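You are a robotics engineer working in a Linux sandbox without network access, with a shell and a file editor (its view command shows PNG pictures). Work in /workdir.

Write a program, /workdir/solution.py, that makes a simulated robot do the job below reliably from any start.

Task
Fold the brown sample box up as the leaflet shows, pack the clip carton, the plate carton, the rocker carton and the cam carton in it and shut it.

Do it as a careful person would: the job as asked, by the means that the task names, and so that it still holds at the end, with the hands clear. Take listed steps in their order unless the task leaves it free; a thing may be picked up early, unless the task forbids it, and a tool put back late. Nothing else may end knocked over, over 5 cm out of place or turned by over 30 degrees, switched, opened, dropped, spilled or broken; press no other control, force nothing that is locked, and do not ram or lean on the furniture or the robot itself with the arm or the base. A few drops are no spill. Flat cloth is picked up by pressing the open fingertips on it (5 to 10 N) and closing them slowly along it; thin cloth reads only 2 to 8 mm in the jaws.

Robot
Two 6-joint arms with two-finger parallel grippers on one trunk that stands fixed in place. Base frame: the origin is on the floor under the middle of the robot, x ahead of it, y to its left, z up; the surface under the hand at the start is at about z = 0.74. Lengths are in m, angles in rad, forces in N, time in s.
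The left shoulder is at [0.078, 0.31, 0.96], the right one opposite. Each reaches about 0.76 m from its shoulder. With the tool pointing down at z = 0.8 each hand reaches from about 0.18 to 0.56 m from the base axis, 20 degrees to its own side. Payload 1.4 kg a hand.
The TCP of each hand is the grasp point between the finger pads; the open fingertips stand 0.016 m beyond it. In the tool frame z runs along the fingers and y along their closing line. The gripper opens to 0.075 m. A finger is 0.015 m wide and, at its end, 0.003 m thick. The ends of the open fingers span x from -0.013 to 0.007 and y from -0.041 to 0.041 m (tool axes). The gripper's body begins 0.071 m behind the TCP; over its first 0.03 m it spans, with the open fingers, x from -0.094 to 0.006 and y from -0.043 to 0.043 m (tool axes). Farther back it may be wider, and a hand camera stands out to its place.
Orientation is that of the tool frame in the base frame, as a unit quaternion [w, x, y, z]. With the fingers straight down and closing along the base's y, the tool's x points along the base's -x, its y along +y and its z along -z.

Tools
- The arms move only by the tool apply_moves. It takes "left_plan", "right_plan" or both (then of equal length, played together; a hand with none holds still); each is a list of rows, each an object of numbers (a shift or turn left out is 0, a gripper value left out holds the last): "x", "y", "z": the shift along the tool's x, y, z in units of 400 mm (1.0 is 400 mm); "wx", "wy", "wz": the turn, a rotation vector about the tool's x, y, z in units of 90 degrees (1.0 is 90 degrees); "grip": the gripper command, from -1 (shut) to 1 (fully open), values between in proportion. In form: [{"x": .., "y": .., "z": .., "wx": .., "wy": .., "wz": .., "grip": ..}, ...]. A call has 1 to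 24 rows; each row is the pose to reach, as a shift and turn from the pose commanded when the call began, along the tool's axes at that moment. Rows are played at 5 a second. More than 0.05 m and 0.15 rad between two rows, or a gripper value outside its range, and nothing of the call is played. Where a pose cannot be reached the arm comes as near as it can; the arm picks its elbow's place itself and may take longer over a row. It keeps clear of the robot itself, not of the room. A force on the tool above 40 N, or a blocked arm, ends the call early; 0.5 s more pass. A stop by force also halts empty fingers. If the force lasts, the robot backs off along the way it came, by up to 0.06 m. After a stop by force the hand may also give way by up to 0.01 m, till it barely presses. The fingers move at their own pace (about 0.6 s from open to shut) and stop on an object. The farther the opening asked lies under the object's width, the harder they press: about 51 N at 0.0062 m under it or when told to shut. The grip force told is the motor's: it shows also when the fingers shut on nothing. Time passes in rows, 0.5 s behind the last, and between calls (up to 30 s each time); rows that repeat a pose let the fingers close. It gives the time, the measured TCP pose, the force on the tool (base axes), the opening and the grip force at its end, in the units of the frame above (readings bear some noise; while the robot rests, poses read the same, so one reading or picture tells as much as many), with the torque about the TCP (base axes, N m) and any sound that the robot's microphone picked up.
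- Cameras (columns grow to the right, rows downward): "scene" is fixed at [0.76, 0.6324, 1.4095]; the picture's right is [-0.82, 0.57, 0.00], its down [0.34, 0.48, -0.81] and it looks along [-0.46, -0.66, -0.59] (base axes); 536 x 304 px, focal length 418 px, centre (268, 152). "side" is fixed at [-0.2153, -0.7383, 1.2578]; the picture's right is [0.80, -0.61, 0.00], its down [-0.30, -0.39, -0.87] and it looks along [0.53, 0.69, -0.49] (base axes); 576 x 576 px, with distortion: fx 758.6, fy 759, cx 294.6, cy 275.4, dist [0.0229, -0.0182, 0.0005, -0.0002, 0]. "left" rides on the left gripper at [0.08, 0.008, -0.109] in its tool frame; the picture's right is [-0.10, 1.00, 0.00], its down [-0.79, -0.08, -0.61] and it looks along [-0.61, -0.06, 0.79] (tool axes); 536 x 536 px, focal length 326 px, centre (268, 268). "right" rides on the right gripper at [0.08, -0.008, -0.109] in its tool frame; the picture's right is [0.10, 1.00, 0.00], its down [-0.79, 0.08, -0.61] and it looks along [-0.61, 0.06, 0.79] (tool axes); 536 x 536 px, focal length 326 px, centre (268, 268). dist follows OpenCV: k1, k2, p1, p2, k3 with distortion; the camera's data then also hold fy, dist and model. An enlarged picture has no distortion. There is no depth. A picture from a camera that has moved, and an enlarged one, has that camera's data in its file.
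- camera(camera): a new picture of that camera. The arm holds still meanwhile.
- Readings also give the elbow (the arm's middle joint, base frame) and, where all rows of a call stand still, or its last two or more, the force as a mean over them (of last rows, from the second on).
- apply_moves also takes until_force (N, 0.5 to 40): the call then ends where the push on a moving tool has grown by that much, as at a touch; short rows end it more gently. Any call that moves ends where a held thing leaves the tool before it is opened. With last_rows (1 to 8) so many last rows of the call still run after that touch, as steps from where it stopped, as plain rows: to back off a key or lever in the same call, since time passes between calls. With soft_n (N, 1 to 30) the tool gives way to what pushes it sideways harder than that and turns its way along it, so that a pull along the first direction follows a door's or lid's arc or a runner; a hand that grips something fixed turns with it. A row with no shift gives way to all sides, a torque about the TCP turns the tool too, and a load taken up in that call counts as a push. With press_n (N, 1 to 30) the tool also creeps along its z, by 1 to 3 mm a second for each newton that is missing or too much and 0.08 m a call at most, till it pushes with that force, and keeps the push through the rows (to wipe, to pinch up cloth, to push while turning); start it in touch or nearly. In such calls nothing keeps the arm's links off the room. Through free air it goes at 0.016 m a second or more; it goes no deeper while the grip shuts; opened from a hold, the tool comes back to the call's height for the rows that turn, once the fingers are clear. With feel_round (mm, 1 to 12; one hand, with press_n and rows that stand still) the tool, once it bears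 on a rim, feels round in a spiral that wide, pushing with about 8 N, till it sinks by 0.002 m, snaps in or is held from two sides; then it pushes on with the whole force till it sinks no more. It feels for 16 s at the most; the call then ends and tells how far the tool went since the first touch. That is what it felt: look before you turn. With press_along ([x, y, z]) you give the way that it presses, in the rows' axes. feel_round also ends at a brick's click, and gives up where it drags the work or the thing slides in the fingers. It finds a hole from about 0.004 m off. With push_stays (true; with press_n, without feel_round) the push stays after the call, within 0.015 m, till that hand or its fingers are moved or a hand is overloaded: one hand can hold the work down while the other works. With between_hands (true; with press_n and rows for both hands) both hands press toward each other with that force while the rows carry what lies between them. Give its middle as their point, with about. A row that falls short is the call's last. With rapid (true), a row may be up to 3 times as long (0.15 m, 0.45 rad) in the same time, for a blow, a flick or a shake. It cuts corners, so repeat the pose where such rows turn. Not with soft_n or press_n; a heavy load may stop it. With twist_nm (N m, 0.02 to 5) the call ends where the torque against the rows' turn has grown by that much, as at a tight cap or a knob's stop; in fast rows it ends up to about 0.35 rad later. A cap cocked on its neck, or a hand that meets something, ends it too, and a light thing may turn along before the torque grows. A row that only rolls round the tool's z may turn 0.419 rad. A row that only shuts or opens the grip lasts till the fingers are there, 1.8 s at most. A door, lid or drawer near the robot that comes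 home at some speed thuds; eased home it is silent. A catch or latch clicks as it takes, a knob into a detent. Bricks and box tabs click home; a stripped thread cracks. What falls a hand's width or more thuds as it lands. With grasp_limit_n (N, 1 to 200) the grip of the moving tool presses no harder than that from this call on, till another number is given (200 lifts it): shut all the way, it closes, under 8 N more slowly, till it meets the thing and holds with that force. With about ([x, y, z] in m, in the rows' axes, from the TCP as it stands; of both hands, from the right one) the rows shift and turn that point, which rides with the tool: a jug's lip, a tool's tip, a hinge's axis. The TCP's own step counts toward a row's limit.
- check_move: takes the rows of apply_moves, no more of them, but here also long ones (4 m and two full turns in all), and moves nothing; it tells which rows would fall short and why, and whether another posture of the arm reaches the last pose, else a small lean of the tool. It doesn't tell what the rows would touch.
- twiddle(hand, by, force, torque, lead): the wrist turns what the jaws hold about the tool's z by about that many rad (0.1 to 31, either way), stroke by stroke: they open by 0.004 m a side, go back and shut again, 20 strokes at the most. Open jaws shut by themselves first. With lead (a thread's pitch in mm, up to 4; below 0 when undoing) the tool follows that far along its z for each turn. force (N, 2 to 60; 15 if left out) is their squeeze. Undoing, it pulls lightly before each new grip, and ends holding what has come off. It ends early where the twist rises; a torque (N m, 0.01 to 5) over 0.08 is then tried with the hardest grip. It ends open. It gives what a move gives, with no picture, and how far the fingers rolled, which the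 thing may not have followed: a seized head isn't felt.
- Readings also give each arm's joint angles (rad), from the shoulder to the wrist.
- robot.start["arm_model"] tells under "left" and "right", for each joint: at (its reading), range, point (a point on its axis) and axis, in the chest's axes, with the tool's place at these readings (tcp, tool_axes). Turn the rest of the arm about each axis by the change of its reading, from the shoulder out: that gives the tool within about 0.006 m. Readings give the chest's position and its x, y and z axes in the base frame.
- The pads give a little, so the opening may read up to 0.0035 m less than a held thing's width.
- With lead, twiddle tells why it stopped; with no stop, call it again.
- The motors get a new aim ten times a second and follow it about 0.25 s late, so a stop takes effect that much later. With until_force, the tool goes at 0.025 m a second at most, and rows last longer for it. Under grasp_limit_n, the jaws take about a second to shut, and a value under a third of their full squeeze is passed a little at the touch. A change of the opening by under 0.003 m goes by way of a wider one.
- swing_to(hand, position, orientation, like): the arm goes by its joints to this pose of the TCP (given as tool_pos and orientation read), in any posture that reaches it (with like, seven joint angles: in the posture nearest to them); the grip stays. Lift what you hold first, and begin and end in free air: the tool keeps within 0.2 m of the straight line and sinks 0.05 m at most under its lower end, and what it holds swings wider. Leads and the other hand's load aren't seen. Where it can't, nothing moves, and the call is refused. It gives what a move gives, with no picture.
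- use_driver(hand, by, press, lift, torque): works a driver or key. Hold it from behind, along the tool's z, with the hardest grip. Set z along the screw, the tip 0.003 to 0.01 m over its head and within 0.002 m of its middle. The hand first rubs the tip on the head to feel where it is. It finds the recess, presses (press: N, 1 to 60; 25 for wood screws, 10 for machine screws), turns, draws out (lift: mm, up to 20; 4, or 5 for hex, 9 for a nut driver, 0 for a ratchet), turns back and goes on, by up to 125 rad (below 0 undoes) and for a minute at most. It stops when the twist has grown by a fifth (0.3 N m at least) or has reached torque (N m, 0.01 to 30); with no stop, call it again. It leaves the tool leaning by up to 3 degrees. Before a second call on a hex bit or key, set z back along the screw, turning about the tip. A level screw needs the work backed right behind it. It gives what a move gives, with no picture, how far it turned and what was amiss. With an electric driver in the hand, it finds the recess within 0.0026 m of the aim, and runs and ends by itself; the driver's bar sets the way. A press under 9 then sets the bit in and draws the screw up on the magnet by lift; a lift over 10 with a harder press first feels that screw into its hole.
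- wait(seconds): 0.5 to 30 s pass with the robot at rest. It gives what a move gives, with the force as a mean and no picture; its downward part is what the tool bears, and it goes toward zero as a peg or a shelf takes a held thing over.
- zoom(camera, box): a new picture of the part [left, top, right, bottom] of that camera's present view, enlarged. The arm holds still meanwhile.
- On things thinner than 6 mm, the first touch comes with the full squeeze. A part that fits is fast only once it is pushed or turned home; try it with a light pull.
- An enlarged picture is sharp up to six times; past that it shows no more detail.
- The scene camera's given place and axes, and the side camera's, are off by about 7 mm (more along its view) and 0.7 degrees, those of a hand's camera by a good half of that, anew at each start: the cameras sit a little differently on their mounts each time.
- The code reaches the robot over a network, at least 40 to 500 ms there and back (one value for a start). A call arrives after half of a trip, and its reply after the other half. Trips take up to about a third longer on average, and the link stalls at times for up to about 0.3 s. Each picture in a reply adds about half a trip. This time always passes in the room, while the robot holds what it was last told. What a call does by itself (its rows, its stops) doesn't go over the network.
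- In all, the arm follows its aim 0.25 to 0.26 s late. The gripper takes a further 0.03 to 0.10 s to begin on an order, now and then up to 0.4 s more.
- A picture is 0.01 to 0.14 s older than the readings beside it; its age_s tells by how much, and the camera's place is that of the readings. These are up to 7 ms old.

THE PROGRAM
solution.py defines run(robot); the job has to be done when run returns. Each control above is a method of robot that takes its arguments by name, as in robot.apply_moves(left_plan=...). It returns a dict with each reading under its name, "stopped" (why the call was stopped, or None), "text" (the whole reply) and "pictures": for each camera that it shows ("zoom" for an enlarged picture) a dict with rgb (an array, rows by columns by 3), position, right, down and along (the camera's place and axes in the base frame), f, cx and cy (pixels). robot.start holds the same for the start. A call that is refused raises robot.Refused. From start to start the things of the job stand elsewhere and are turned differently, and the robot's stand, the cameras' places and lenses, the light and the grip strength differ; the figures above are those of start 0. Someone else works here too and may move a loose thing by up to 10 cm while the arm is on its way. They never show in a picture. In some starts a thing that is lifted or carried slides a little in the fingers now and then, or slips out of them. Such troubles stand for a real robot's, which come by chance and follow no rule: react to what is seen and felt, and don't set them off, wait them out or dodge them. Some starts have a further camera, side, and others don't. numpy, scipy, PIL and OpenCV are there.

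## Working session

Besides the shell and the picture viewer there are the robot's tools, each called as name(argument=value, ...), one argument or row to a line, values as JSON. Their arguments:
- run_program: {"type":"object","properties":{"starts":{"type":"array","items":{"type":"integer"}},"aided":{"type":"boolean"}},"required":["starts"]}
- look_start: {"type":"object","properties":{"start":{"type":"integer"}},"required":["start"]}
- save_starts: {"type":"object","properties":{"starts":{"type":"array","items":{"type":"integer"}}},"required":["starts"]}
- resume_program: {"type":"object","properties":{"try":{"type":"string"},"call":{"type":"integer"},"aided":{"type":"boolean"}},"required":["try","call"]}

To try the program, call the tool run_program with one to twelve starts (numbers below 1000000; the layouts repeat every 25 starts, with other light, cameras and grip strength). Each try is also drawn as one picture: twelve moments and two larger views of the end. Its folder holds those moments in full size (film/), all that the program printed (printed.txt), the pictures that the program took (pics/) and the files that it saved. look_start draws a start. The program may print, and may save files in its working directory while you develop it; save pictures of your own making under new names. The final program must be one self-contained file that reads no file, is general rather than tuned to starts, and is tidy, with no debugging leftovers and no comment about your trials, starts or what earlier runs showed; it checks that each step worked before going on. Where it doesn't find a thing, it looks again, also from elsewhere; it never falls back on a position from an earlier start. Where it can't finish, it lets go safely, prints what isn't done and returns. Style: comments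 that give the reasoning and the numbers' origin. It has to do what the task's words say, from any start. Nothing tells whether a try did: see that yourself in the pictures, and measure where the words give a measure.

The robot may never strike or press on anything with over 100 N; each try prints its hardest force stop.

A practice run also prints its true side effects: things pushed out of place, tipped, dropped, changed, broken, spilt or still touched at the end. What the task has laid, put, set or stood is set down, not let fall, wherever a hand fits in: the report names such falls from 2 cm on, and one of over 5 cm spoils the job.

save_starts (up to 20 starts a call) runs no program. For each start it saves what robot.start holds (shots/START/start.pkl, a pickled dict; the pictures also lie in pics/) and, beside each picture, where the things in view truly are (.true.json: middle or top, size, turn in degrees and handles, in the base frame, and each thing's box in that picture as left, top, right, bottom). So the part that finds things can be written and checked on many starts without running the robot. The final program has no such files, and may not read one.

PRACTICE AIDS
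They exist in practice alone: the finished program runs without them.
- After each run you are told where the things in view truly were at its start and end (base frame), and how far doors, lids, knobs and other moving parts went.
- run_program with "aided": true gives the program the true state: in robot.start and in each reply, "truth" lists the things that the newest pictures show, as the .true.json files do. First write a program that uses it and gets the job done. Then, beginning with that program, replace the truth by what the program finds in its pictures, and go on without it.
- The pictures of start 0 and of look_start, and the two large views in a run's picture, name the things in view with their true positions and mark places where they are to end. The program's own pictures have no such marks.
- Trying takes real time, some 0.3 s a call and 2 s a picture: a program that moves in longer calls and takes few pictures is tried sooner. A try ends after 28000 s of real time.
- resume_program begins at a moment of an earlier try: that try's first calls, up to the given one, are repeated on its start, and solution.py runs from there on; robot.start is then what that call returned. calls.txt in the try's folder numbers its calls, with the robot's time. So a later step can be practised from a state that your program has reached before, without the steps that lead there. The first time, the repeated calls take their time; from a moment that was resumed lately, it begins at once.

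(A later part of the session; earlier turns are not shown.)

```bash
cd /workdir && cat t23.py | head -40; (timeout 550 python3 t23.py 4 5 6 9 > v/a.txt 2>&1 & timeout 550 python3 t23.py 12 16 18 21 22 > v/b.txt 2>&1; wait); cat v/a.txt v/b.txt | cut -c1-900 | head -30
```

```text
"""dry run of the whole job's planning"""
from off import *
def describe(w):
    R=list(w.phases.values())[1][0].T; return f'cam {bearing(R[:,0]):.0f} lean {math.acos(-R[2,2]*.99999)/DEG:.0f}'
for run in sys.argv[1:]:
    run=[r for r in SURVEYS if r.endswith('start'+run)][0]
    job,views,D=loadcal(run); sc=job.scene; T=views[-1].truth; t0=time.time()
    sc.cartons={n:on_table(*T[n]['centre'][:2],T[n]['yaw']) for n in CARTON_COLOURS}
    sc.ground=Ground(views[:26],sc.box,folded(sc.box,FLAT)+[apply(c,CARTON_CORNERS) for c in sc.cartons.values()])
    out=[f'## {run} {place_of(sc.box).round(2)}']
    for i in range(50):
        t=time.time()
        steps=agenda(sc.folds,job.slack)
        try: m=job.choose(steps) if steps else None
        except Setback as e: out.append('SETBACK '+str(e)); break
        if m is None: break
        step,plan=m; sc.folds.update(step.result); x=''
        if step.name=='box': sc.move_box(sc.box@step.moves[-1]); x='(%.2f %.2f %.0f)'%tuple(place_of(sc.box))
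        elif step.name in sc.cartons: sc.cartons[step.name]=sc.box@step.target; x='IN' if step.name in sc.packed else '(%.2f %.2f)'%tuple(place_of(sc.cartons[step.name])[:2])
        n=type(step).__name__
        out.append(f"{n if n in('Slide','Shift','Drag','Roll','Shut','LiftLid') else ''}{'' if n in('Slide','Shift','Roll','Shut','LiftLid') else step.name[:4] if 'carton' in step.name else ''.join(w[0] for w in step.name.split())}{x}:{plan.side[0]}{plan.room/MM:.0f}"+(f'[{time.time()-t:.0f}s]' if time.time()-t>3 else ''))
    print(*out,f'total {time.time()-t0:.0f}s',flush=True)
## 054_start4 [  0.41  -0.09 -24.56] rock(0.33 -0.50):r13[9s] Slide(0.44 -0.12 -40):l30 rs:r41 rs:r43 rs:r46 rs:r50 ls:r21 ls:r25 ls:r25 ls:r37 Shift(0.38 -0.06 -10):r45[24s] lbe:r25 rbe:r25 lfe:l35 rfe:l35 Shift(0.38 -0.12 -30):r45[7s] iw:r21 Roll:l10 Shift(0.46 -0.06 -30):r44[5s] rlw:r33 rlw:r41 rlw:r47 llw:r8 llw:r14 llw:r20 lf:r25 lf:r28 lf:r30 Shift(0.40 -0.06 -20):r44[6s] LiftLid:r16 platIN:l13 cam IN:l13 rockIN:r16 Dragclip(0.48 0.09):r7 clipIN:l28 Shut:r13 total 71s
## 054_start5 [  0.43  -0.08 -69.56] rs:r12 rs:r13 rs:r14 rs:r33 ls:r33 ls:r37 ls:r37 ls:r50 plat(0.42 -0.50):r13[46s] Shift(0.36 -0.09 -10):r47 lbe:r20 rbe:r23 lfe:l26 rfe:l27 Shift(0.38 -0.15 -20):r47[13s] iw:r41 Roll:l11 Shift(0.42 -0.09 -20):r47[5s] rlw:r21 rlw:r26 rlw:r32 llw:r11 llw:r17 llw:r18 lf:r33 lf:r37 lf:r37 LiftLid:r16 clipIN:l13 cam IN:l47 platIN:r20 Dragrock(0.50 0.10):l27 rockIN:r22 Shift(0.36 -0.09 10):r47[16s] Shut:r19 total 97s
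## 054_start6 [ 0.47 -0.23 -4.1 ] rs:r15 rs:r14 rs:r11 Shift(0.40 -0.21 -30):r43[31s] rs:r34 ls:r53 ls:r53 ls:r24 ls:r31 plat(0.38 0.19):l49[106s] cam (0.41 0.28):l26 Shift(0.40 -0.12 -0):r42 lbe:r25 rbe:r25 lfe:l32 rfe:l31 iw:r36 Shift(0.40 -0.18 -0):r41[21s] Roll:l12 clip(0.32 0.28):l20[13s] rock(0.32 0.13):l10 Shift(0.52 0.09 -30):r45 rlw:r37 rlw:r36 rlw:r30 llw:r22 llw:r34 llw:r34 lf:r31 lf:r31 lf:r23 Shift(0.46 0.03 20):l46[15s] LiftLid:r26 rockIN:l34 platIN:l51 cam IN:l14 clipIN:l15 Shut:r16 total 207s
## 054_start9 [  0.52  -0.03 -51.92] rs:r25 rs:r25 rs:r20 rs:r13 clip(0.33 -0.38):r13[17s] Shift(0.38 -0.03 -20):l37 ls:r23 ls:r34 ls:r25 ls:r30 lbe:r21 rbe:r23 lfe:l35 rfe:l27 iw:l35 clip(0.50 -0.18):r22[11s] Shift(0.36 -0.15 -30):r39 Roll:l15 clip(0.54 -0.12):r19[10s] Shift(0.48 0.03 -30):l36 rlw:r57 rlw:r52 rlw:r48 llw:r24 llw:r31 llw:r39 lf:r56 lf:r52 lf:r47 Shift(0.40 -0.06 -20):l38[13s] LiftLid:r15 clipIN:r22 rockIN:l24 Dragplat(0.48 0.15):l20 platIN:l21 Dragcam (0.57 0.27):l25[10s] cam IN:l20 Shut:r13 total 85s
## 054_start12 [ 0.26  0.24 -0.57] plat(0.53 0.39):l30[21s] Slide(0.38 0.12 10):l40 rs:l33 rs:l37 rs:l41 rs:l49 ls:l20 ls:l24 ls:l16 ls:l22 lbe:r19 rbe:r25 lfe:l15 rfe:l29 iw:l54 Shift(0.32 -0.03 -50):r33[25s] Roll:l12 Shift(0.44 0.12 -20):l44[8s] rlw:r41 rlw:r47 rlw:r48 llw:r24 llw:r28 llw:r33 lf:r24 lf:r28 lf:r36 Shift(0.40 0.06 20):l43[8s] LiftLid:r22 clipIN:l13 platIN:l24 cam IN:l40 rockIN:l22 Shut:r25 total 78s
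## 054_start16 [  0.31  -0.09 -59.99] plat(0.48 0.22):l21[6s] cam (0.24 -0.50):r10 Slide(0.40 -0.00 -60):l33 rs:r30 rs:r32 rs:r32 rs:r35 ls:r20 ls:r18 ls:r18 ls:r28 Shift(0.38 0.03 -20):l46[33s] lbe:r15 rbe:r20 lfe:l24 rfe:l23 iw:l33 Shift(0.32 -0.03 -50):r38[18s] Roll:l12 Shift(0.52 0.09 -50):l30[6s] rlw:r36 rlw:r40 rlw:r47 llw:r21 llw:r25 llw:r26 lf:r35 lf:l29 lf:l30 Shift(0.40 -0.06 -40):l42[9s] LiftLid:r18 platIN:l29 clipIN:l22 cam IN:r15 Dragrock(0.47 0.09):r19 rockIN:l24 Shift(0.36 -0.00 -0):r47 Shut:r12 total 97s
## 054_start18 [  0.27  -0.16 -73.06] rock(0.50 0.24):l32[14s] cam (0.24 -0.50):r18 Slide(0.34 -0.06 -70):l20 rs:r35 rs:r37 rs:r41 rs:r50 ls:r24 ls:r28 ls:r31 ls:r42 clip(0.59 0.24):l21[48s] Shift(0.38 0.03 -20):r33 lbe:r21 rbe:r19 lfe:l24 rfe:l31 iw:l38 Shift(0.36 -0.06 -40):r41[23s] Roll:l15 plat(0.59 0.15):l12[9s] Shift(0.48 0.06 -40):l40 rlw:r38 rlw:r45 rlw:r48 llw:r21 llw:r25 llw:r25 lf:r27 lf:r33 lf:r38 Shift(0.32 -0.03 -10):l28[12s] LiftLid:r10 platIN:l27 rockIN:l28 cam IN:r17 clip(0.39 0.12):l14 clipIN:l23 Shut:r8 total 129s
## 054_start21 [ 0.39 -0.22 15.55] clip(0.44 0.28):l14[22s] plat(0.57 0.24):l26 cam (0.33 0.21):l16 Slide(0.42 -0.00 30):l32 rs:l29 rs:l31 rs:l34 rs:l30 ls:l32 ls:l32 ls:l13 ls:l26 lbe:r19 rbe:r22 Shift(0.40 -0.03 10):r42[50s] lfe:l30 rfe:l33 iw:l33 Shift(0.38 -0.15 -20):r42[58s] Roll:l12 Shift(0.34 -0.21 20):r46[12s] rlw:r17 rlw:r21 rlw:r28 llw:r35 llw:r41 llw:r12 lf:r21 lf:r25 lf:r27 LiftLid:r22 cam IN:r20 platIN:l20 Dragrock(0.50 0.12):l25 rock(0.48 -0.15):r13 rockIN:r27 Shift(0.40 -0.15 10):r46[10s] clipIN:l13 Shut:r9 total 174s
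```

```bash
cd /workdir && wc -l src/*.py exp/dev.py exp/aid.py exp/x.py && cat mk.sh && cat exp/aid.py && cat exp/x.py && ls runs | tail -5
```

```text
   111 src/00_head.py
   112 src/10_kin.py
   130 src/20_box.py
   200 src/30_rig.py
   204 src/40_plan.py
   581 src/50_steps.py
   369 src/60_sight.py
   152 src/62_track.py
   243 src/65_scene.py
   450 src/70_job.py
   102 exp/dev.py
     7 exp/aid.py
    20 exp/x.py
  2681 total
#!/bin/bash
cat "$@" > /workdir/solution.py && python3 -m py_compile /workdir/solution.py
COUNT={}; T0=time.time(); BUDGET=[4200]
_attempt2=Job.attempt
def attempt2(self,step,plan):
    k=(type(step).__name__,step.name); COUNT[k]=COUNT.get(k,0)+1
    if COUNT[k]>{'Pinch':10,'Slide':10,'Shift':8,'Carry':8,'Drag':6,'Shut':3,'Roll':3}.get(k[0],4) or time.time()-T0>BUDGET[0]: raise Enough(f'too many {k}')
    _attempt2(self,step,plan)
Job.attempt=attempt2

for p in 'Roll.tuck Roll.close Roll.shut Shut.wings Shut.catch Shut.curl Shut.tuck Shut.enter Shut.home Shut.leave'.split(): FILM[p]=('scene',(0,0,40),0.3)
_go2=Hands.go
def go2(self,phase,*a,**k):
    _go2(self,phase,*a,**k)
    if isinstance(self.step,Shut) and 'Shut.'+phase in FILM and '' in TRUTH:
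        Bi=inv(true_box()); c=apply(Bi,TRUTH['lid']['centre'])/MM; l=TRUTH['lid']['now']; f=TRUTH['lid flap']['now']
        b=min(np.arange(30,100,.5),key=lambda b:np.linalg.norm(lid_point(b,l,71.5)-c[1:]))
        a=self.rig.arms[self.side]; T=inv(GAUGE[0]@true_box())@a.pose; tips=sorted(apply(T,np.array([(7,s*a.gap/2,TIP) for s in(1,-1)])*MM)/MM,key=lambda p:p[1])
        log(f'        b {b:.0f} T {b+l:.0f} f {f:.0f} edge',ints(lid_point(b,l,LID+36.5*cos(f),36.5*sin(f))),'end',ints(lid_point(b,l,LID)),'tips',*[ints(t[1:]) for t in tips],f'tilt {math.atan2(-T[1,2],-T[2,2])/DEG:.0f}')
Hands.go=go2
_go3=Hands.go; _put=Hands.put_down
def go3(self,phase,*a,**k):
    if isinstance(self.step,Shut) and phase=='catch': self.eyes.picture(self.side)
    _go3(self,phase,*a,**k)
    if isinstance(self.step,Shut) and phase in('wings','catch','curl','tuck','enter'): self.eyes.picture(self.side)
def put(self,side,way):
    if isinstance(self.step,Shut) and self.begun: self.eyes.picture(side)
    _put(self,side,way)
Hands.go=go3; Hands.put_down=put
071_start185
071_start196
071_start221
072_start179
072_start185
```

```bash
cd /workdir && cat src/70_job.py
```

```text
# ---------------------------------------------------------------- doing a step

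class Mover:
    """Takes the arms through free air."""

    def __init__(self, robot):
        self.rig, self.scene = Rig(robot), Scene()
        self.arms = self.rig.arms
        self.planner = Planner(self.arms, self.scene)

    def swing(self, side, *goals):
        """Take an arm to the first of these postures that it has a clear way to."""
        route = next(filter(None, (self.planner.route(side, goal) for goal in goals)), None)
        if route is None:
            raise Setback(f"no clear way for the {side} arm")
        for q in route:
            self.rig.swing(side, q)

    def make_room(self, side, needed):
        """Take an arm aside if it is near these balls of the other one."""
        if between(self.arms[side].balls[None], needed)[0] < 0.04:
            rests = self.planner.rests(side)
            room = np.minimum(between(balls(side, rests, FULL_GAP), needed) - 0.03,
                              self.planner.free_room(side, rests, FULL_GAP))
            self.swing(side, *rests[np.argsort(-np.minimum(room, 0.03), kind="stable")[:3]])

    def sweep_of(self, side, frames, keys):
        """The balls of an arm on its way to these keys and at them."""
        q = joints_for(side, np.array([self.arms[side].pose] + [frame @ k.T for frame in frames for k in keys]))
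        return balls(side, np.vstack([np.linspace(q[0], q[1], 5)[1:], q[2:]]), FULL_GAP)

    def approach(self, side, frame, first):
        if first.grip < self.arms[side].grip:
            self.rig.set_grip(side, first.grip)
        self.swing(side, self.arms[side].aim(frame, first))
        self.rig.set_grip(side, first.grip)

    def let_go(self, working=None):
        """After a stop: take the force off, open the jaws and lift the low hands and the working one clear."""
        def gently(arm, T, gap):
            with contextlib.suppress(Setback):
                self.rig.play({arm.side: [(T, gap)]}, 12)

        heights = {arm: max(TABLE + 0.125, arm.pose[2, 3] + 0.06) for arm in sorted(self.arms.values(), key=lambda arm: -arm.gap)
                   if arm.pose[2, 3] < TABLE + (0.21 if arm.side == working else 0.1)}
        for arm in heights:
            gently(arm, arm.reading, arm.grip)
        # One arm may bar the other's way up, so each gets several turns.
        for arm, gap in [(arm, FULL_GAP if arm.gap > 6 else 12) for arm in heights] * 3:
            if arm.pose[2, 3] < heights[arm] - 0.025:
                gently(arm, arm.command, gap)
                gently(arm, pose(p=Z * (heights[arm] - arm.pose[2, 3])) @ arm.command, gap)
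        for side in SIDES:
            with contextlib.suppress(Setback):
                self.make_room(side, self.arms[OTHER[side]].balls)


class Hands:
    """Both hands at work on one step."""

    FRICTION = 0.45  # of card on this table

    def __init__(self, mover, eyes, step, plan):
        self.mover, self.rig, self.eyes, self.step, self.plan = mover, mover.rig, eyes, step, plan
        self.frame, self.side, self.helper, self.pressing = mover.scene.box, plan.side, OTHER[plan.side], {}
        self.earlier_clicks, self.begun = self.rig.clicks, False

    @property
    def clicked(self):
        return self.rig.clicks > self.earlier_clicks

    @property
    def carton(self):
        return inv(self.frame) @ self.mover.scene.cartons[self.step.name]

    def perform(self):
        """Do the step. False if a close look has shown that it must be planned anew."""
        side, way = (self.helper, self.plan.helps[0]) if self.plan.helps else (self.side, self.plan.way)
        self.mover.make_room(OTHER[side], self.mover.sweep_of(side, self.frame @ self.step.moves, [k for _, k in outline_of(way)]))
        self.arrive(side, way)
        if self.step.name not in CARTON_COLOURS:
            self.eyes.box_from(self.eyes.picture(side))
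        elif not self.eyes.confirm(side, self.step.name):
            return False
        if self.plan.helps:
            self.put_down(side, way)
            self.arrive(self.side, self.plan.way)
        self.begun = True
        self.step.run(self)
        if self.pressing:
            self.mover.make_room(self.side, self.sweep(self.helper, self.pressing[self.helper], "above"))
            self.let_up()
        return True

    def sweep(self, side, way, *phases):
        return self.mover.sweep_of(side, [self.frame], [k for phase, k in outline_of(way) if phase in phases or not phases])

    def arrive(self, side, way):
        self.mover.approach(side, self.frame, way.phases["above"][0])

    def go(self, phase, pace=25, **options):
        self.rig.go(self.frame, {self.side: self.plan.way.phases[phase]}, pace, **options)

    def revise(self):
        """Make the keys anew, after the step has changed its numbers."""
        self.plan = self.plan._replace(way=self.step.way(*self.plan.way.style)._replace(style=self.plan.way.style))

    def swing(self, phase):
        self.mover.swing(self.side, self.rig.arms[self.side].aim(self.frame, self.plan.way.phases[phase][-1]))

    def expect_gap(self, least):
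        if self.rig.arms[self.side].gap < least:
            raise Setback(f"the {self.step.name} is not in the jaws")

    def miss(self, phase, helping=False):
        """By how much (mm) the working hand, or the helping one, misses the last key of a phase."""
        side, way = (self.helper, self.pressing[self.helper]) if helping else (self.side, self.plan.way)
        k = way.phases[phase][-1]
        return (apply(inv(self.frame) @ self.rig.arms[side].pose, k.at) - apply(k.T, k.at)) / MM

    def expect_at(self, phase, within, helping=False):
        if np.linalg.norm(self.miss(phase, helping)) > within:
            raise Setback(f"the fingers did not get to their place ({phase})")

    def make_up_for(self, phase):
        """From here on, lead the hand sideways by as much as it trails now."""
        self.frame = self.frame @ pose(p=-np.clip(self.miss(phase), -6, 6) * (MM, MM, 0))

    def put_down(self, side, way):
        self.pressing[side], (above,), (down,) = way, *way.phases.values()
        if down.grip < above.grip:
            self.rig.go(self.frame, {side: [above._replace(T=down.T)]}, 15)
            self.rig.go(self.frame, {side: [raised(down, 0)] * 3}, 6, grasp_limit_n=30)
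        else:
            self.rig.go(self.frame, {side: [raised(down, 10)]})
        self.rig.go(self.frame, {side: [raised(down, 0), down._replace(force=down.force / 4), down]}, 6)

    def press(self, which):
        """The helping hand takes up one of its parts."""
        self.let_up()
        self.arrive(self.helper, self.plan.helps[which])
        self.put_down(self.helper, self.plan.helps[which])

    def let_up(self):
        keys = {side: [raised(down, 0), *[above._replace(T=down.T)] * 4, above]
                for side, way in self.pressing.items() for (above,), (down,) in [way.phases.values()]}
        self.pressing = {}
        if keys:
            self.rig.go(self.frame, keys, 15)

    def dismiss(self, *phases):
        """The helping hand lets go and gets out of the way of these phases."""
        self.let_up()
        self.mover.make_room(self.helper, self.sweep(self.side, self.plan.way, *phases))

    def drag(self):
        self.put_down(self.side, self.plan.way)
        self.take_along({side: way.phases["down"][0] for side, way in self.pressing.items()})
        self.let_up()

    def take_along(self, downs):
        """Keep to these keys while their frame makes the step's move.

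        The soft arms trail by centimetres, so they are led by the friction to expect and then by what is still missing.
        """
        def reached(side):
            return apply(inv(self.frame) @ self.rig.arms[side].pose, downs[side].at)

        def along(side, part):
            k = downs[side]
            pull = -self.FRICTION * k.force[2] * unit(goals[side] - starts[side])
            return k._replace(T=pose(p=leads[side]) @ blend(np.eye(4), move, part) @ k.T, force=k.force + pull)

        move, starts = self.step.moves[-1], {side: reached(side) for side in downs}
        goals, leads = {side: apply(move, start) for side, start in starts.items()}, dict.fromkeys(downs, np.zeros(3))
        for parts in (np.linspace(0, 1, 5), [1], [1], [1]):
            self.rig.go(self.frame, {side: [along(side, part) for part in parts] for side in downs}, 8)
            missing = {side: (goals[side] - reached(side)) * (1, 1, 0) for side in downs}
            slipped_off = reached(self.side)[2] < starts[self.side][2] - 0.012
            if slipped_off or not 0.003 < max(map(np.linalg.norm, missing.values())) < 0.05:
                break
            leads = {side: leads[side] + missing[side] for side in downs}
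        self.frame = self.frame @ pose(p=-np.mean(list(missing.values()), 0)) @ move
        self.rig.go(self.frame, {side: [k] for side, k in downs.items()}, 10)


# ---------------------------------------------------------------- where to put things

def effort(box, place):
    """How far it is from one place of the box to another, with a turn counted as the way of the blank's ends."""
    return np.dot(apart(box, place), (1, 0.2))


class Layout:
    """Finds places on the table for the box and the cartons."""

    BOX_PLACES = np.array([on_table(*place) for place in itertools.product(
        np.arange(0.26, 0.61, 0.02), np.arange(-0.3, 0.25, 0.03), range(-70, 31, 10))])[::2]
    CARTON_SPOTS = np.array([(x, y, TABLE) for x in np.arange(0.24, 0.68, 0.015) for y in np.arange(-0.5, 0.5, 0.015)])

    def __init__(self, planner):
        self.planner, self.scene = planner, planner.scene

    def is_free(self, boxes):
        """Whether the box would lie on the table and clear of all that is to stay as it is."""
        def placed(points):
            return points @ np.swapaxes(boxes[:, :3, :3], 1, 2) + boxes[:, None, :3, 3]

        ground, rim = self.scene.ground, placed(rim_points(np.eye(4), self.scene.folds)[::4])
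        clear = np.minimum(ground.distance(rim), block_distance(rim, *BEAM)).min(1) > 0.008
        return clear & (ground.on_table(placed(np.outer((0.06, 0, -0.13), Y))) > (0.03, 0.05, 0.02)).all(1)

    def place_for(self, steps):
        """A place for the box at which the first of these steps can be done, and as many as may be after it."""
        def merit(place, room_of):
            total, ease = 0, 1
            for step in steps:
                ease = min(ease, np.interp(room_of(step, place), (0, ROOM_NEEDED, 2 * ROOM_NEEDED, ROOM_WANTED), (0, 0.08, 0.8, 1)))
                total += ease
                if ease < 0.1:
                    break
            return total / (1 + effort(self.scene.box, place))

        def alone(step, place):
            rated = [self.planner.rate(step.choice, side, step, place, [step.folds], step.keeps_off) for side in SIDES]
            return max([-1, *rated[0].room, *rated[1].room])

        # Planning the helping hand is slow, so it is left for the places that the working hand likes.
        steps = steps[:1] + list({step.name: step for step in steps[1:]}.values())
        places = self.BOX_PLACES[self.is_free(self.BOX_PLACES)]
        hopes, merits = np.array([merit(place, alone) for place in places]), np.zeros(len(places))
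        for i in np.argsort(-hopes):
            if hopes[i] <= 1.1 * merits.max() or np.count_nonzero(merits > 0.7) > 20:
                break
            merits[i] = merit(places[i], lambda step, place: self.planner.plan(step, place).room)
        if not merits.any():
            raise Setback(f"the {steps[0].name} is out of reach wherever the box lies")
        return places[merits.argmax()]

    def planned(self, steps):
        """Those of some steps that can be done, with their plans; the tight ones last."""
        tight = []
        for step in steps:
            plan = self.planner.plan(step, self.scene.box)
            if plan.room > ROOM_NEEDED:
                yield step, plan
            elif plan.room > 0:
                tight.append((step, plan))
        yield from tight

    def slides_toward(self, goal):
        """Slides with their plans that take the box to a goal, or only a part of the way."""
        folds, move = self.scene.folds, inv(self.scene.box) @ goal
        kinds = [Shift] * bool(max(folds["left side"], folds["right side"]) > Shift.STANDING) + [Slide] * (not is_locked(folds))
        return self.planned(kind(folds, blend(np.eye(4), move, part)) for kind in kinds for part in (1, 0.7, 0.5, 0.35, 0.2))

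    def zone(self, step, plan, box):
        """Centres and radii of balls that fill the space which a step takes up just above the table."""
        parts = [(plan.side, plan.way)] + [(OTHER[plan.side], way) for way in plan.helps]
        keys = [(side, stacked([k for _, k in outline_of(way)])) for side, way in parts]
        centres = np.vstack([balls(side, joints_for(side, box @ move @ k.T), k.gap) for side, k in keys for move in step.moves])
        centres, radii = centres.reshape(-1, 3), np.tile(RADII, len(centres))
        if step.name == "box":
            rim = np.vstack([rim_points(box @ blend(*step.moves, part), step.folds)[::3] for part in np.linspace(0.25, 1, 4)])
            centres, radii = np.vstack([centres, rim]), np.r_[radii, np.full(len(rim), 0.008)]
        low = centres[:, 2] - radii < TABLE + 0.03
        return centres[low], radii[low]

    def moves_of(self, name, merit_of):
        """Steps with their plans that take a carton to free spots on the table, the best spots first."""
        scene, spots = self.scene, self.CARTON_SPOTS
        source, others = scene.cartons[name], [(9, 9, 9)] + [T[:3, 3] for other, T in scene.cartons.items() if other != name]
        here, to_box = inv(scene.box) @ source, distance_to(footprint(scene.panels))

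        def grip_room(carton):
            return self.planner.plan(Carry(scene.folds, name, carton, carton), scene.box).room

        def room(points):
            return np.minimum.reduce([scene.ground.on_table(points), scene.ground.clearance(points),
                                      sample(to_box, cells_of(points)), cdist(points, others).min(1) - 0.035])

        def reach(points):
            return np.min([np.linalg.norm((points - base)[..., :2], axis=-1) for base in ARM_BASE.values()], 0)

        spots = spots[room(spots) > 0.045]
        awkward = np.maximum(abs(reach(spots) - 0.35) - 0.1, 0) + 0.1 * np.linalg.norm(spots - source[:3, 3], axis=1)
        merits = merit_of(spots) + np.minimum(room(spots), 0.07) - awkward
        spots = [spots[i] for i in np.argsort(-merits) if np.isfinite(merits[i])]
        spots = spots[:30:3] + spots[30::1 + len(spots) // 30]
        targets = (inv(scene.box) @ on_table(*spot[:2], yaw) for spot in spots for yaw in (0, -45, 45))
        carries = (Carry(scene.folds, name, here, target) for target in targets if grip_room(target) > 2 * ROOM_NEEDED)
        drags = (Drag(scene.folds, name, here, apply(inv(scene.box), spot), scene.box)
                 for spot in sorted(spots, key=lambda spot: np.linalg.norm(spot - source[:3, 3]) + 3 * max(reach(spot), 0.48))
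                 if reach(spot) < reach(source[:3, 3]) - 0.03 and room(np.linspace(source[:3, 3], spot, 12)[3:]).min() > 0.025)
        return self.planned(itertools.chain(carries if grip_room(here) > 0 else (), drags))

    def cleared(self, step, plan):
        """A step with its plan, or first a move for a carton that is in its way; None if there is no room for that."""
        def merit_of(spots):
            room = (cdist(spots[:, :2], centres[:, :2]) - radii).min(1)
            return np.where(room > 0.04, np.minimum(room, 0.12), -np.inf)

        centres, radii = self.zone(step, plan, self.scene.box)
        blocking = [name for name, carton in self.scene.cartons.items()
                    if name not in self.scene.packed and carton_distance(centres, radii, carton).min(initial=1) < 0.003]
        return next((move for name in blocking for move in self.moves_of(name, merit_of)), None) if blocking else (step, plan)

    def tidying(self, name):
        """A move that takes a carton in the box to its slot, if it lies well off that and there is one."""
        carton, slot = self.scene.packed[name], self.scene.slots[name]
        if abs(wrap(place_of(carton)[2], 180)) > 15 or (abs(carton - slot)[:2, 3] > SLOT_PLAY).any():
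            return next(self.planned([Carry(self.scene.folds, name, carton, slot)]), None)

    def packing(self):
        """The next move toward having all the cartons in the box."""
        scene, packed = self.scene, self.scene.packed
        slots = [slot for name, slot in scene.slots.items() if name not in packed]

        def stowing(name, source, box=scene.box):
            steps = [Carry(scene.folds, name, inv(box) @ source, slot) for slot in slots]
            return min(((step, self.planner.plan(step, box)) for step in steps), key=lambda move: move[1].cost)

        def nearness(spots):
            return -np.linalg.norm(spots - scene.box[:3, 3], axis=-1) / 2

        loose = sorted(scene.cartons.keys() - packed.keys(), key=lambda name: -nearness(scene.cartons[name][:3, 3]))
        if not loose:
            raise Setback("not found: " + ", ".join(scene.missing))
        for least in (ROOM_NEEDED, 0):
            for name in loose:
                step, plan = stowing(name, scene.cartons[name])
                if plan.room > least:
                    return step, plan
            for name in loose:
                for step, plan in itertools.islice(self.moves_of(name, nearness), 25):
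                    if isinstance(step, Drag) or stowing(name, scene.box @ step.target)[1].room > 2 * ROOM_NEEDED:
                        return step, plan
        places = sorted(self.BOX_PLACES[self.is_free(self.BOX_PLACES)], key=lambda place: effort(scene.box, place))[10::8]
        carton, distance = scene.cartons[loose[0]], lambda place: cdist(rim_points(place, scene.folds), [carton[:3, 3]]).min()
        # Else the box is moved to where the carton can be put in, or at last out of the way that it has to be drawn along.
        for least, place in itertools.product((2 * ROOM_NEEDED, ROOM_NEEDED / 2, None), places):
            if stowing(loose[0], carton, place)[1].room > least if least else distance(place) > distance(scene.box) + 0.08:
                for move in filter(None, itertools.starmap(self.cleared, self.slides_toward(place))):
                    return move
        raise Setback("out of reach: " + ", ".join(loose))


# ---------------------------------------------------------------- the job

class Job:
    MOST_STEPS, MOST_SETBACKS = 130, 6  # about 55 steps are usual

    def __init__(self, robot):
        self.mover = Mover(robot)
        self.scene, self.planner = self.mover.scene, self.mover.planner
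        self.eyes, self.layout = Eyes(self.mover), Layout(self.planner)
        self.place, self.slack, self.tidied, self.has_bearings = None, dict(FLAT), [], False

    def options(self, steps):
        """Ways to get on with the first of these steps: on the spot, or after sliding the box."""
        here = self.planner.plan(steps[0], self.scene.box)
        if here.room > ROOM_NEEDED:
            yield steps[0], here
        if self.place is None or self.planner.plan(steps[0], self.place).room < ROOM_NEEDED:
            self.place = self.layout.place_for(steps)
        if effort(self.scene.box, self.place) > 0.01 or here.room < 0:
            yield from self.layout.slides_toward(self.place)
        if here.room > 0:
            yield steps[0], here

    def choose(self, steps):
        if isinstance(steps[0], Shut):
            for name in self.scene.packed:
                if self.tidied.count(name) < 3 and (move := self.layout.tidying(name)):
                    self.tidied.append(name)
                    return move
            for name in self.scene.missing:
                self.eyes.search_for(name)
            if len(self.scene.packed) < len(CARTON_COLOURS):
                return self.layout.packing()
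        for step, plan in self.options(steps):
            if move := self.layout.cleared(step, plan):
                return move
        raise Setback(f"there is no room to work on the {steps[0].name}")

    def attempt(self, step, plan):
        """Do a step, and see what has come of it."""
        scene, hands, done = self.scene, Hands(self.mover, self.eyes, step, plan), False
        try:
            if not hands.perform():
                return
            done = True
        except Setback as setback:
            print(f"Setback at the {step.name}: {setback}")
            self.mover.let_go(plan.side if hands.begun else None)
        guesses = []
        if step.name in scene.cartons:
            places = [scene.cartons[step.name], scene.box @ step.target]
            scene.cartons[step.name] = places[done]
            self.eyes.look_at_carton(step.name, places[not done], blend(*places, 0.5))
        elif hands.begun:
            guesses.append(numbers_of(scene.box, scene.folds))
            scene.folds.update(step.result)
            scene.move_box(scene.box @ step.moves[-1])
            if step.sprung:
                # Until a look tells better, the arms keep clear of where the card would have sprung to.
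                guesses.append(numbers_of(scene.box, scene.folds))
                scene.folds.update(step.sprung)
        if step.name in PANELS and not self.eyes.alarmed:
            self.slack[step.name] = min(self.slack[step.name] + 1.5 * step.final, 9)
        if not self.eyes.alarmed and (not done or isinstance(step, (Ear, Roll, Shut))):
            self.planner.tried.append((step.name, plan.side, plan.way.style))
        if step.name not in CARTON_COLOURS or step.name in scene.packed or not done:
            self.eyes.look_at_box(guesses, list(step.result) if hands.begun else [])
        if step.name not in CARTON_COLOURS or len(scene.packed) == len(SLOTS) or not done:
            self.eyes.look_inside()

    def work(self):
        if self.has_bearings:
            self.eyes.look_at_box([], loose(self.scene.folds))
        else:
            self.eyes.get_bearings()
            self.has_bearings = True
        for _ in range(self.MOST_STEPS):
            if steps := agenda(self.scene.folds, self.slack):
                self.attempt(*self.choose(steps))

    def finish(self):
        """Take the hands away, and tell what is left undone."""
        self.mover.let_go()
        for side in SIDES:
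            with contextlib.suppress(Setback):
                self.mover.swing(side, self.planner.rests(side)[4])
        left = [f"the {name} is not packed" for name in CARTON_COLOURS if name not in self.scene.packed]
        left += dict.fromkeys(f"the {step.name} is not folded home" for step in agenda(self.scene.folds, self.slack))
        print("Not done: " + "; ".join(left) if left else "The box is folded, packed and shut.")


def run(robot):
    job = Job(robot)
    try:
        for _ in range(Job.MOST_SETBACKS):
            try:
                job.work()
                break
            except Setback as setback:
                print(f"Setback: {setback}")
                job.mover.let_go()
    finally:
        job.finish()
```

```bash
cd /workdir && cat exp/dev.py && ./mk.sh src/*.py exp/dev.py exp/aid.py exp/x.py && echo built
```

```text
import pickle,time,traceback
TXT=open('texts.txt','w'); LOG=open('log.txt','w'); PK=open('shots.pkl','wb')
np.set_printoptions(precision=3,suppress=True,linewidth=200)
def log(*a):
    print(' '.join(map(str,a)).replace("'",'').replace('right ','R').replace('left ','L').replace('np.float64','').replace(' carton','').replace('. ',' ').replace('.]',']'),file=LOG); LOG.flush()
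TRUTH={}; NOW=[0]; CALLS=[0]; TAG=['']; JOB=[]
_call=Rig.call
def take(r):
    NOW[0]=r.get('time',NOW[0])
    for t in r.get('truth',[]): TRUTH[t['name'].replace('brown sample box','').strip()]=dict(t,t=NOW[0])
def dump(**d): pickle.dump(d,PK); PK.flush()
def state(): s=JOB[0].scene; return dict(box=s.box,folds=dict(s.folds),cartons=dict(s.cartons))
def call(self,name,**a):
    try: r=_call(self,name,**a)
    except Setback as e: log('  REFUSED',e,a.get('hand'),*[x.q.round(2) for x in self.arms.values()],np.round(a.get('like',0),2)); raise
    CALLS[0]+=1; take(r)
    print(CALLS[0],name,r['text'],file=TXT,flush=True)
    for l in r['text'].split('\n'):
        if not l.startswith(('left_','right_','time','chest','taken','left joints','right joints','stops so')) and 'times; it has' not in l: log('  NOTE',l[:160])
    if r.get('pictures') and a['camera'] in SIDES:
        dump(kind='shot',cam=a['camera'],pic=r['pictures'][a['camera']],read={h:(x.q,x.gap) for h,x in self.arms.items()},truth=dict(TRUTH),t=NOW[0],tag=TAG[0],call=CALLS[0],**state())
    return r
Rig.call=call
def angles(age=0): return {k:v['now'] for k,v in TRUTH.items() if 'now' in v and v['t']>=NOW[0]-age}
def true_box():
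    b=TRUTH['']; return on_table(*b['centre'][:2],b['yaw']-180)
SEEN={}
def changes(A,SEEN=SEEN,tol=2.5):
    d={k:round(v) for k,v in A.items() if abs(v-SEEN.get(k,0))>tol}; SEEN.update(d); return d
FIXED={}
def zoom(job,cam,at=(0,0,30),size=0.35):
    rig=job.mover.rig
    if cam not in FIXED: FIXED[cam]=rig.call('camera',camera=cam)['pictures'][cam]
    c=FIXED[cam]; p=apply(job.scene.box,np.array(at)*MM)
    d=np.array([c['right'],c['down'],c['along']])@(p-c['position']); u,v=c['cx']+c['f']*d[0]/d[2],c['cy']+c['f']*d[1]/d[2]
    H,W=c['rgb'].shape[:2]; b=min(H/2,c['f']*size/2/d[2]); a=b*W/H
    u=np.clip(u,a,W-a); v=np.clip(v,b,H-b)
    rig.call('zoom',camera=cam,box=[int(u-a),int(v-b),int(u+a),int(v+b)])
FILM={}; PHASE=['']
def ints(v): return ','.join(str(int(round(x))) for x in v)
def state_of(h,side,k):
    arm=h.rig.arms[side]; Bi=inv(h.frame)
    return f'err {ints((apply(Bi@arm.pose,k.at)-apply(k.T,k.at))/MM)} gap {arm.gap:.0f}/{k.gap:.0f} sq {arm.squeeze:.0f} F {ints(Bi[:3,:3]@arm.force)}'
def slid(h):
    if '' not in TRUTH or TRUTH['']['t']<NOW[0]: return ''
    d=place_of(inv(h.frame)@GAUGE[0]@true_box())*(1e3,1e3,1); return 'box '+ints(d) if abs(d).max()>2.5 else ''
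_go=Hands.go
def go(self,phase,*a,**k):
    PHASE[0]=phase; _go(self,phase,*a,**k); more=''
    f=FILM.get(type(self.step).__name__+'.'+phase)
    if f: zoom(JOB[0],*f); more=changes(angles(),PHASE_SEEN,1.5); more=f'{more} {slid(self)}'
    log(f'    {phase}:',state_of(self,self.side,self.plan.way.phases[phase][-1]),more)
Hands.go=go; PHASE_SEEN={}
def describe(w):
    R=list(w.phases.values())[1][0].T; return f'cam {bearing(R[:,0]):.0f} lean {math.acos(-R[2,2]*.99999)/DEG:.0f}>{bearing(-R[:,2]):.0f} x{R[0,3]/MM:.0f}'
def pl(T): return ints(place_of(T)*(1000,1000,1))
_attempt=Job.attempt; _perform=Hands.perform
def perform(self):
    PHASE[0]='approach'
    try: r=_perform(self)
    except Setback as e: log('  SETBACK',PHASE[0],str(e)[:90]); raise
    if not r: log('  REPLAN')
    return r
Hands.perform=perform
def attempt(self,step,plan):
    to=self.scene.box@step.moves[-1] if step.name=='box' else self.scene.box@step.target if hasattr(step,'target') else None
    log(f'#{CALLS[0]} {type(step).__name__} {step.name} {plan.side[0]}{plan.room/MM:.0f}',describe(plan.way),'|',*map(describe,plan.helps),'' if to is None else 'to '+pl(to))
    dump(kind='step',type=type(step).__name__,name=step.name,result=step.result,call=CALLS[0],**state()); TAG[0]=step.name
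    _attempt(self,step,plan); s=self.scene
    log('  =>',pl(s.cartons[step.name]) if step.name in s.cartons else pl(s.box),changes(s.folds),extra(self))
def extra(job):
    if '' not in TRUTH: return ''
    s=job.scene; d=(place_of(s.box)-place_of(GAUGE[0]@true_box()))*(1e3,1e3,1); d[2]=wrap(d[2]); A=angles(12)
    bad={k:round(v) for k,v in A.items() if abs(v-s.folds[k])>4.5 and k not in hidden(s.folds)}
    return (f'OFF {ints(d)} ' if TRUTH['']['t']>NOW[0]-12 and (np.hypot(*d[:2])>5.5 or abs(d[2])>1.5) else '')+(f'TRUE {bad}' if bad else '')
Job.attempt=attempt
_bearings=Eyes.get_bearings
def bearings(self):
    _bearings(self); dump(kind='cal',errors={h:a.errors for h,a in self.arms.items()},ground=vars(self.scene.ground),**state()); log('box',pl(self.scene.box),{n:pl(c) for n,c in self.scene.cartons.items()})
    if '' in TRUTH: GAUGE[0]=pose(p=self.scene.box[:3,3]-true_box()[:3,3])
Eyes.get_bearings=bearings; GAUGE=[np.eye(4)]
_run=run; _init=Job.__init__; _print=print; _work=Job.work; _fit=fit_shape
def init(self,robot): _init(self,robot); JOB.append(self)
Job.__init__=init
def work(self):
    try: _work(self)
    except Setback as e: log('WORK',e); raise
Job.work=work
def fit_shape(views,guesses,unsure):
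    n,left=_fit(views,guesses,unsure); log(f'    look {len(views)}:',[round(Shape(n).doubt(v),2) for v in views],(left[:3]*(1e3,1e3,1)).round(1),[(round(n[3+i]),round(left[3+i],1)) for i in map(list(PANELS).index,unsure[:3])]); return n,left
EXTRA=[0]
class Enough(Exception): pass
def run(robot):
    if not all(h in robot.start.get('pictures',{}) for h in SIDES):
        pics={}
        for h in SIDES: r=robot.camera(camera=h); pics[h]=r['pictures'][h]
        robot.start.update(robot.wait(seconds=0.5)); robot.start['pictures']=pics; EXTRA[0]=3
    take(robot.start); dump(kind='start',start=robot.start); t=time.time()
    try: _run(robot)
    except Enough as e: log('GAVE UP',e)
    except Exception: log(traceback.format_exc())
    log(f'end {NOW[0]:.0f}s real {time.time()-t:.0f}s calls {CALLS[0]}')
built
```

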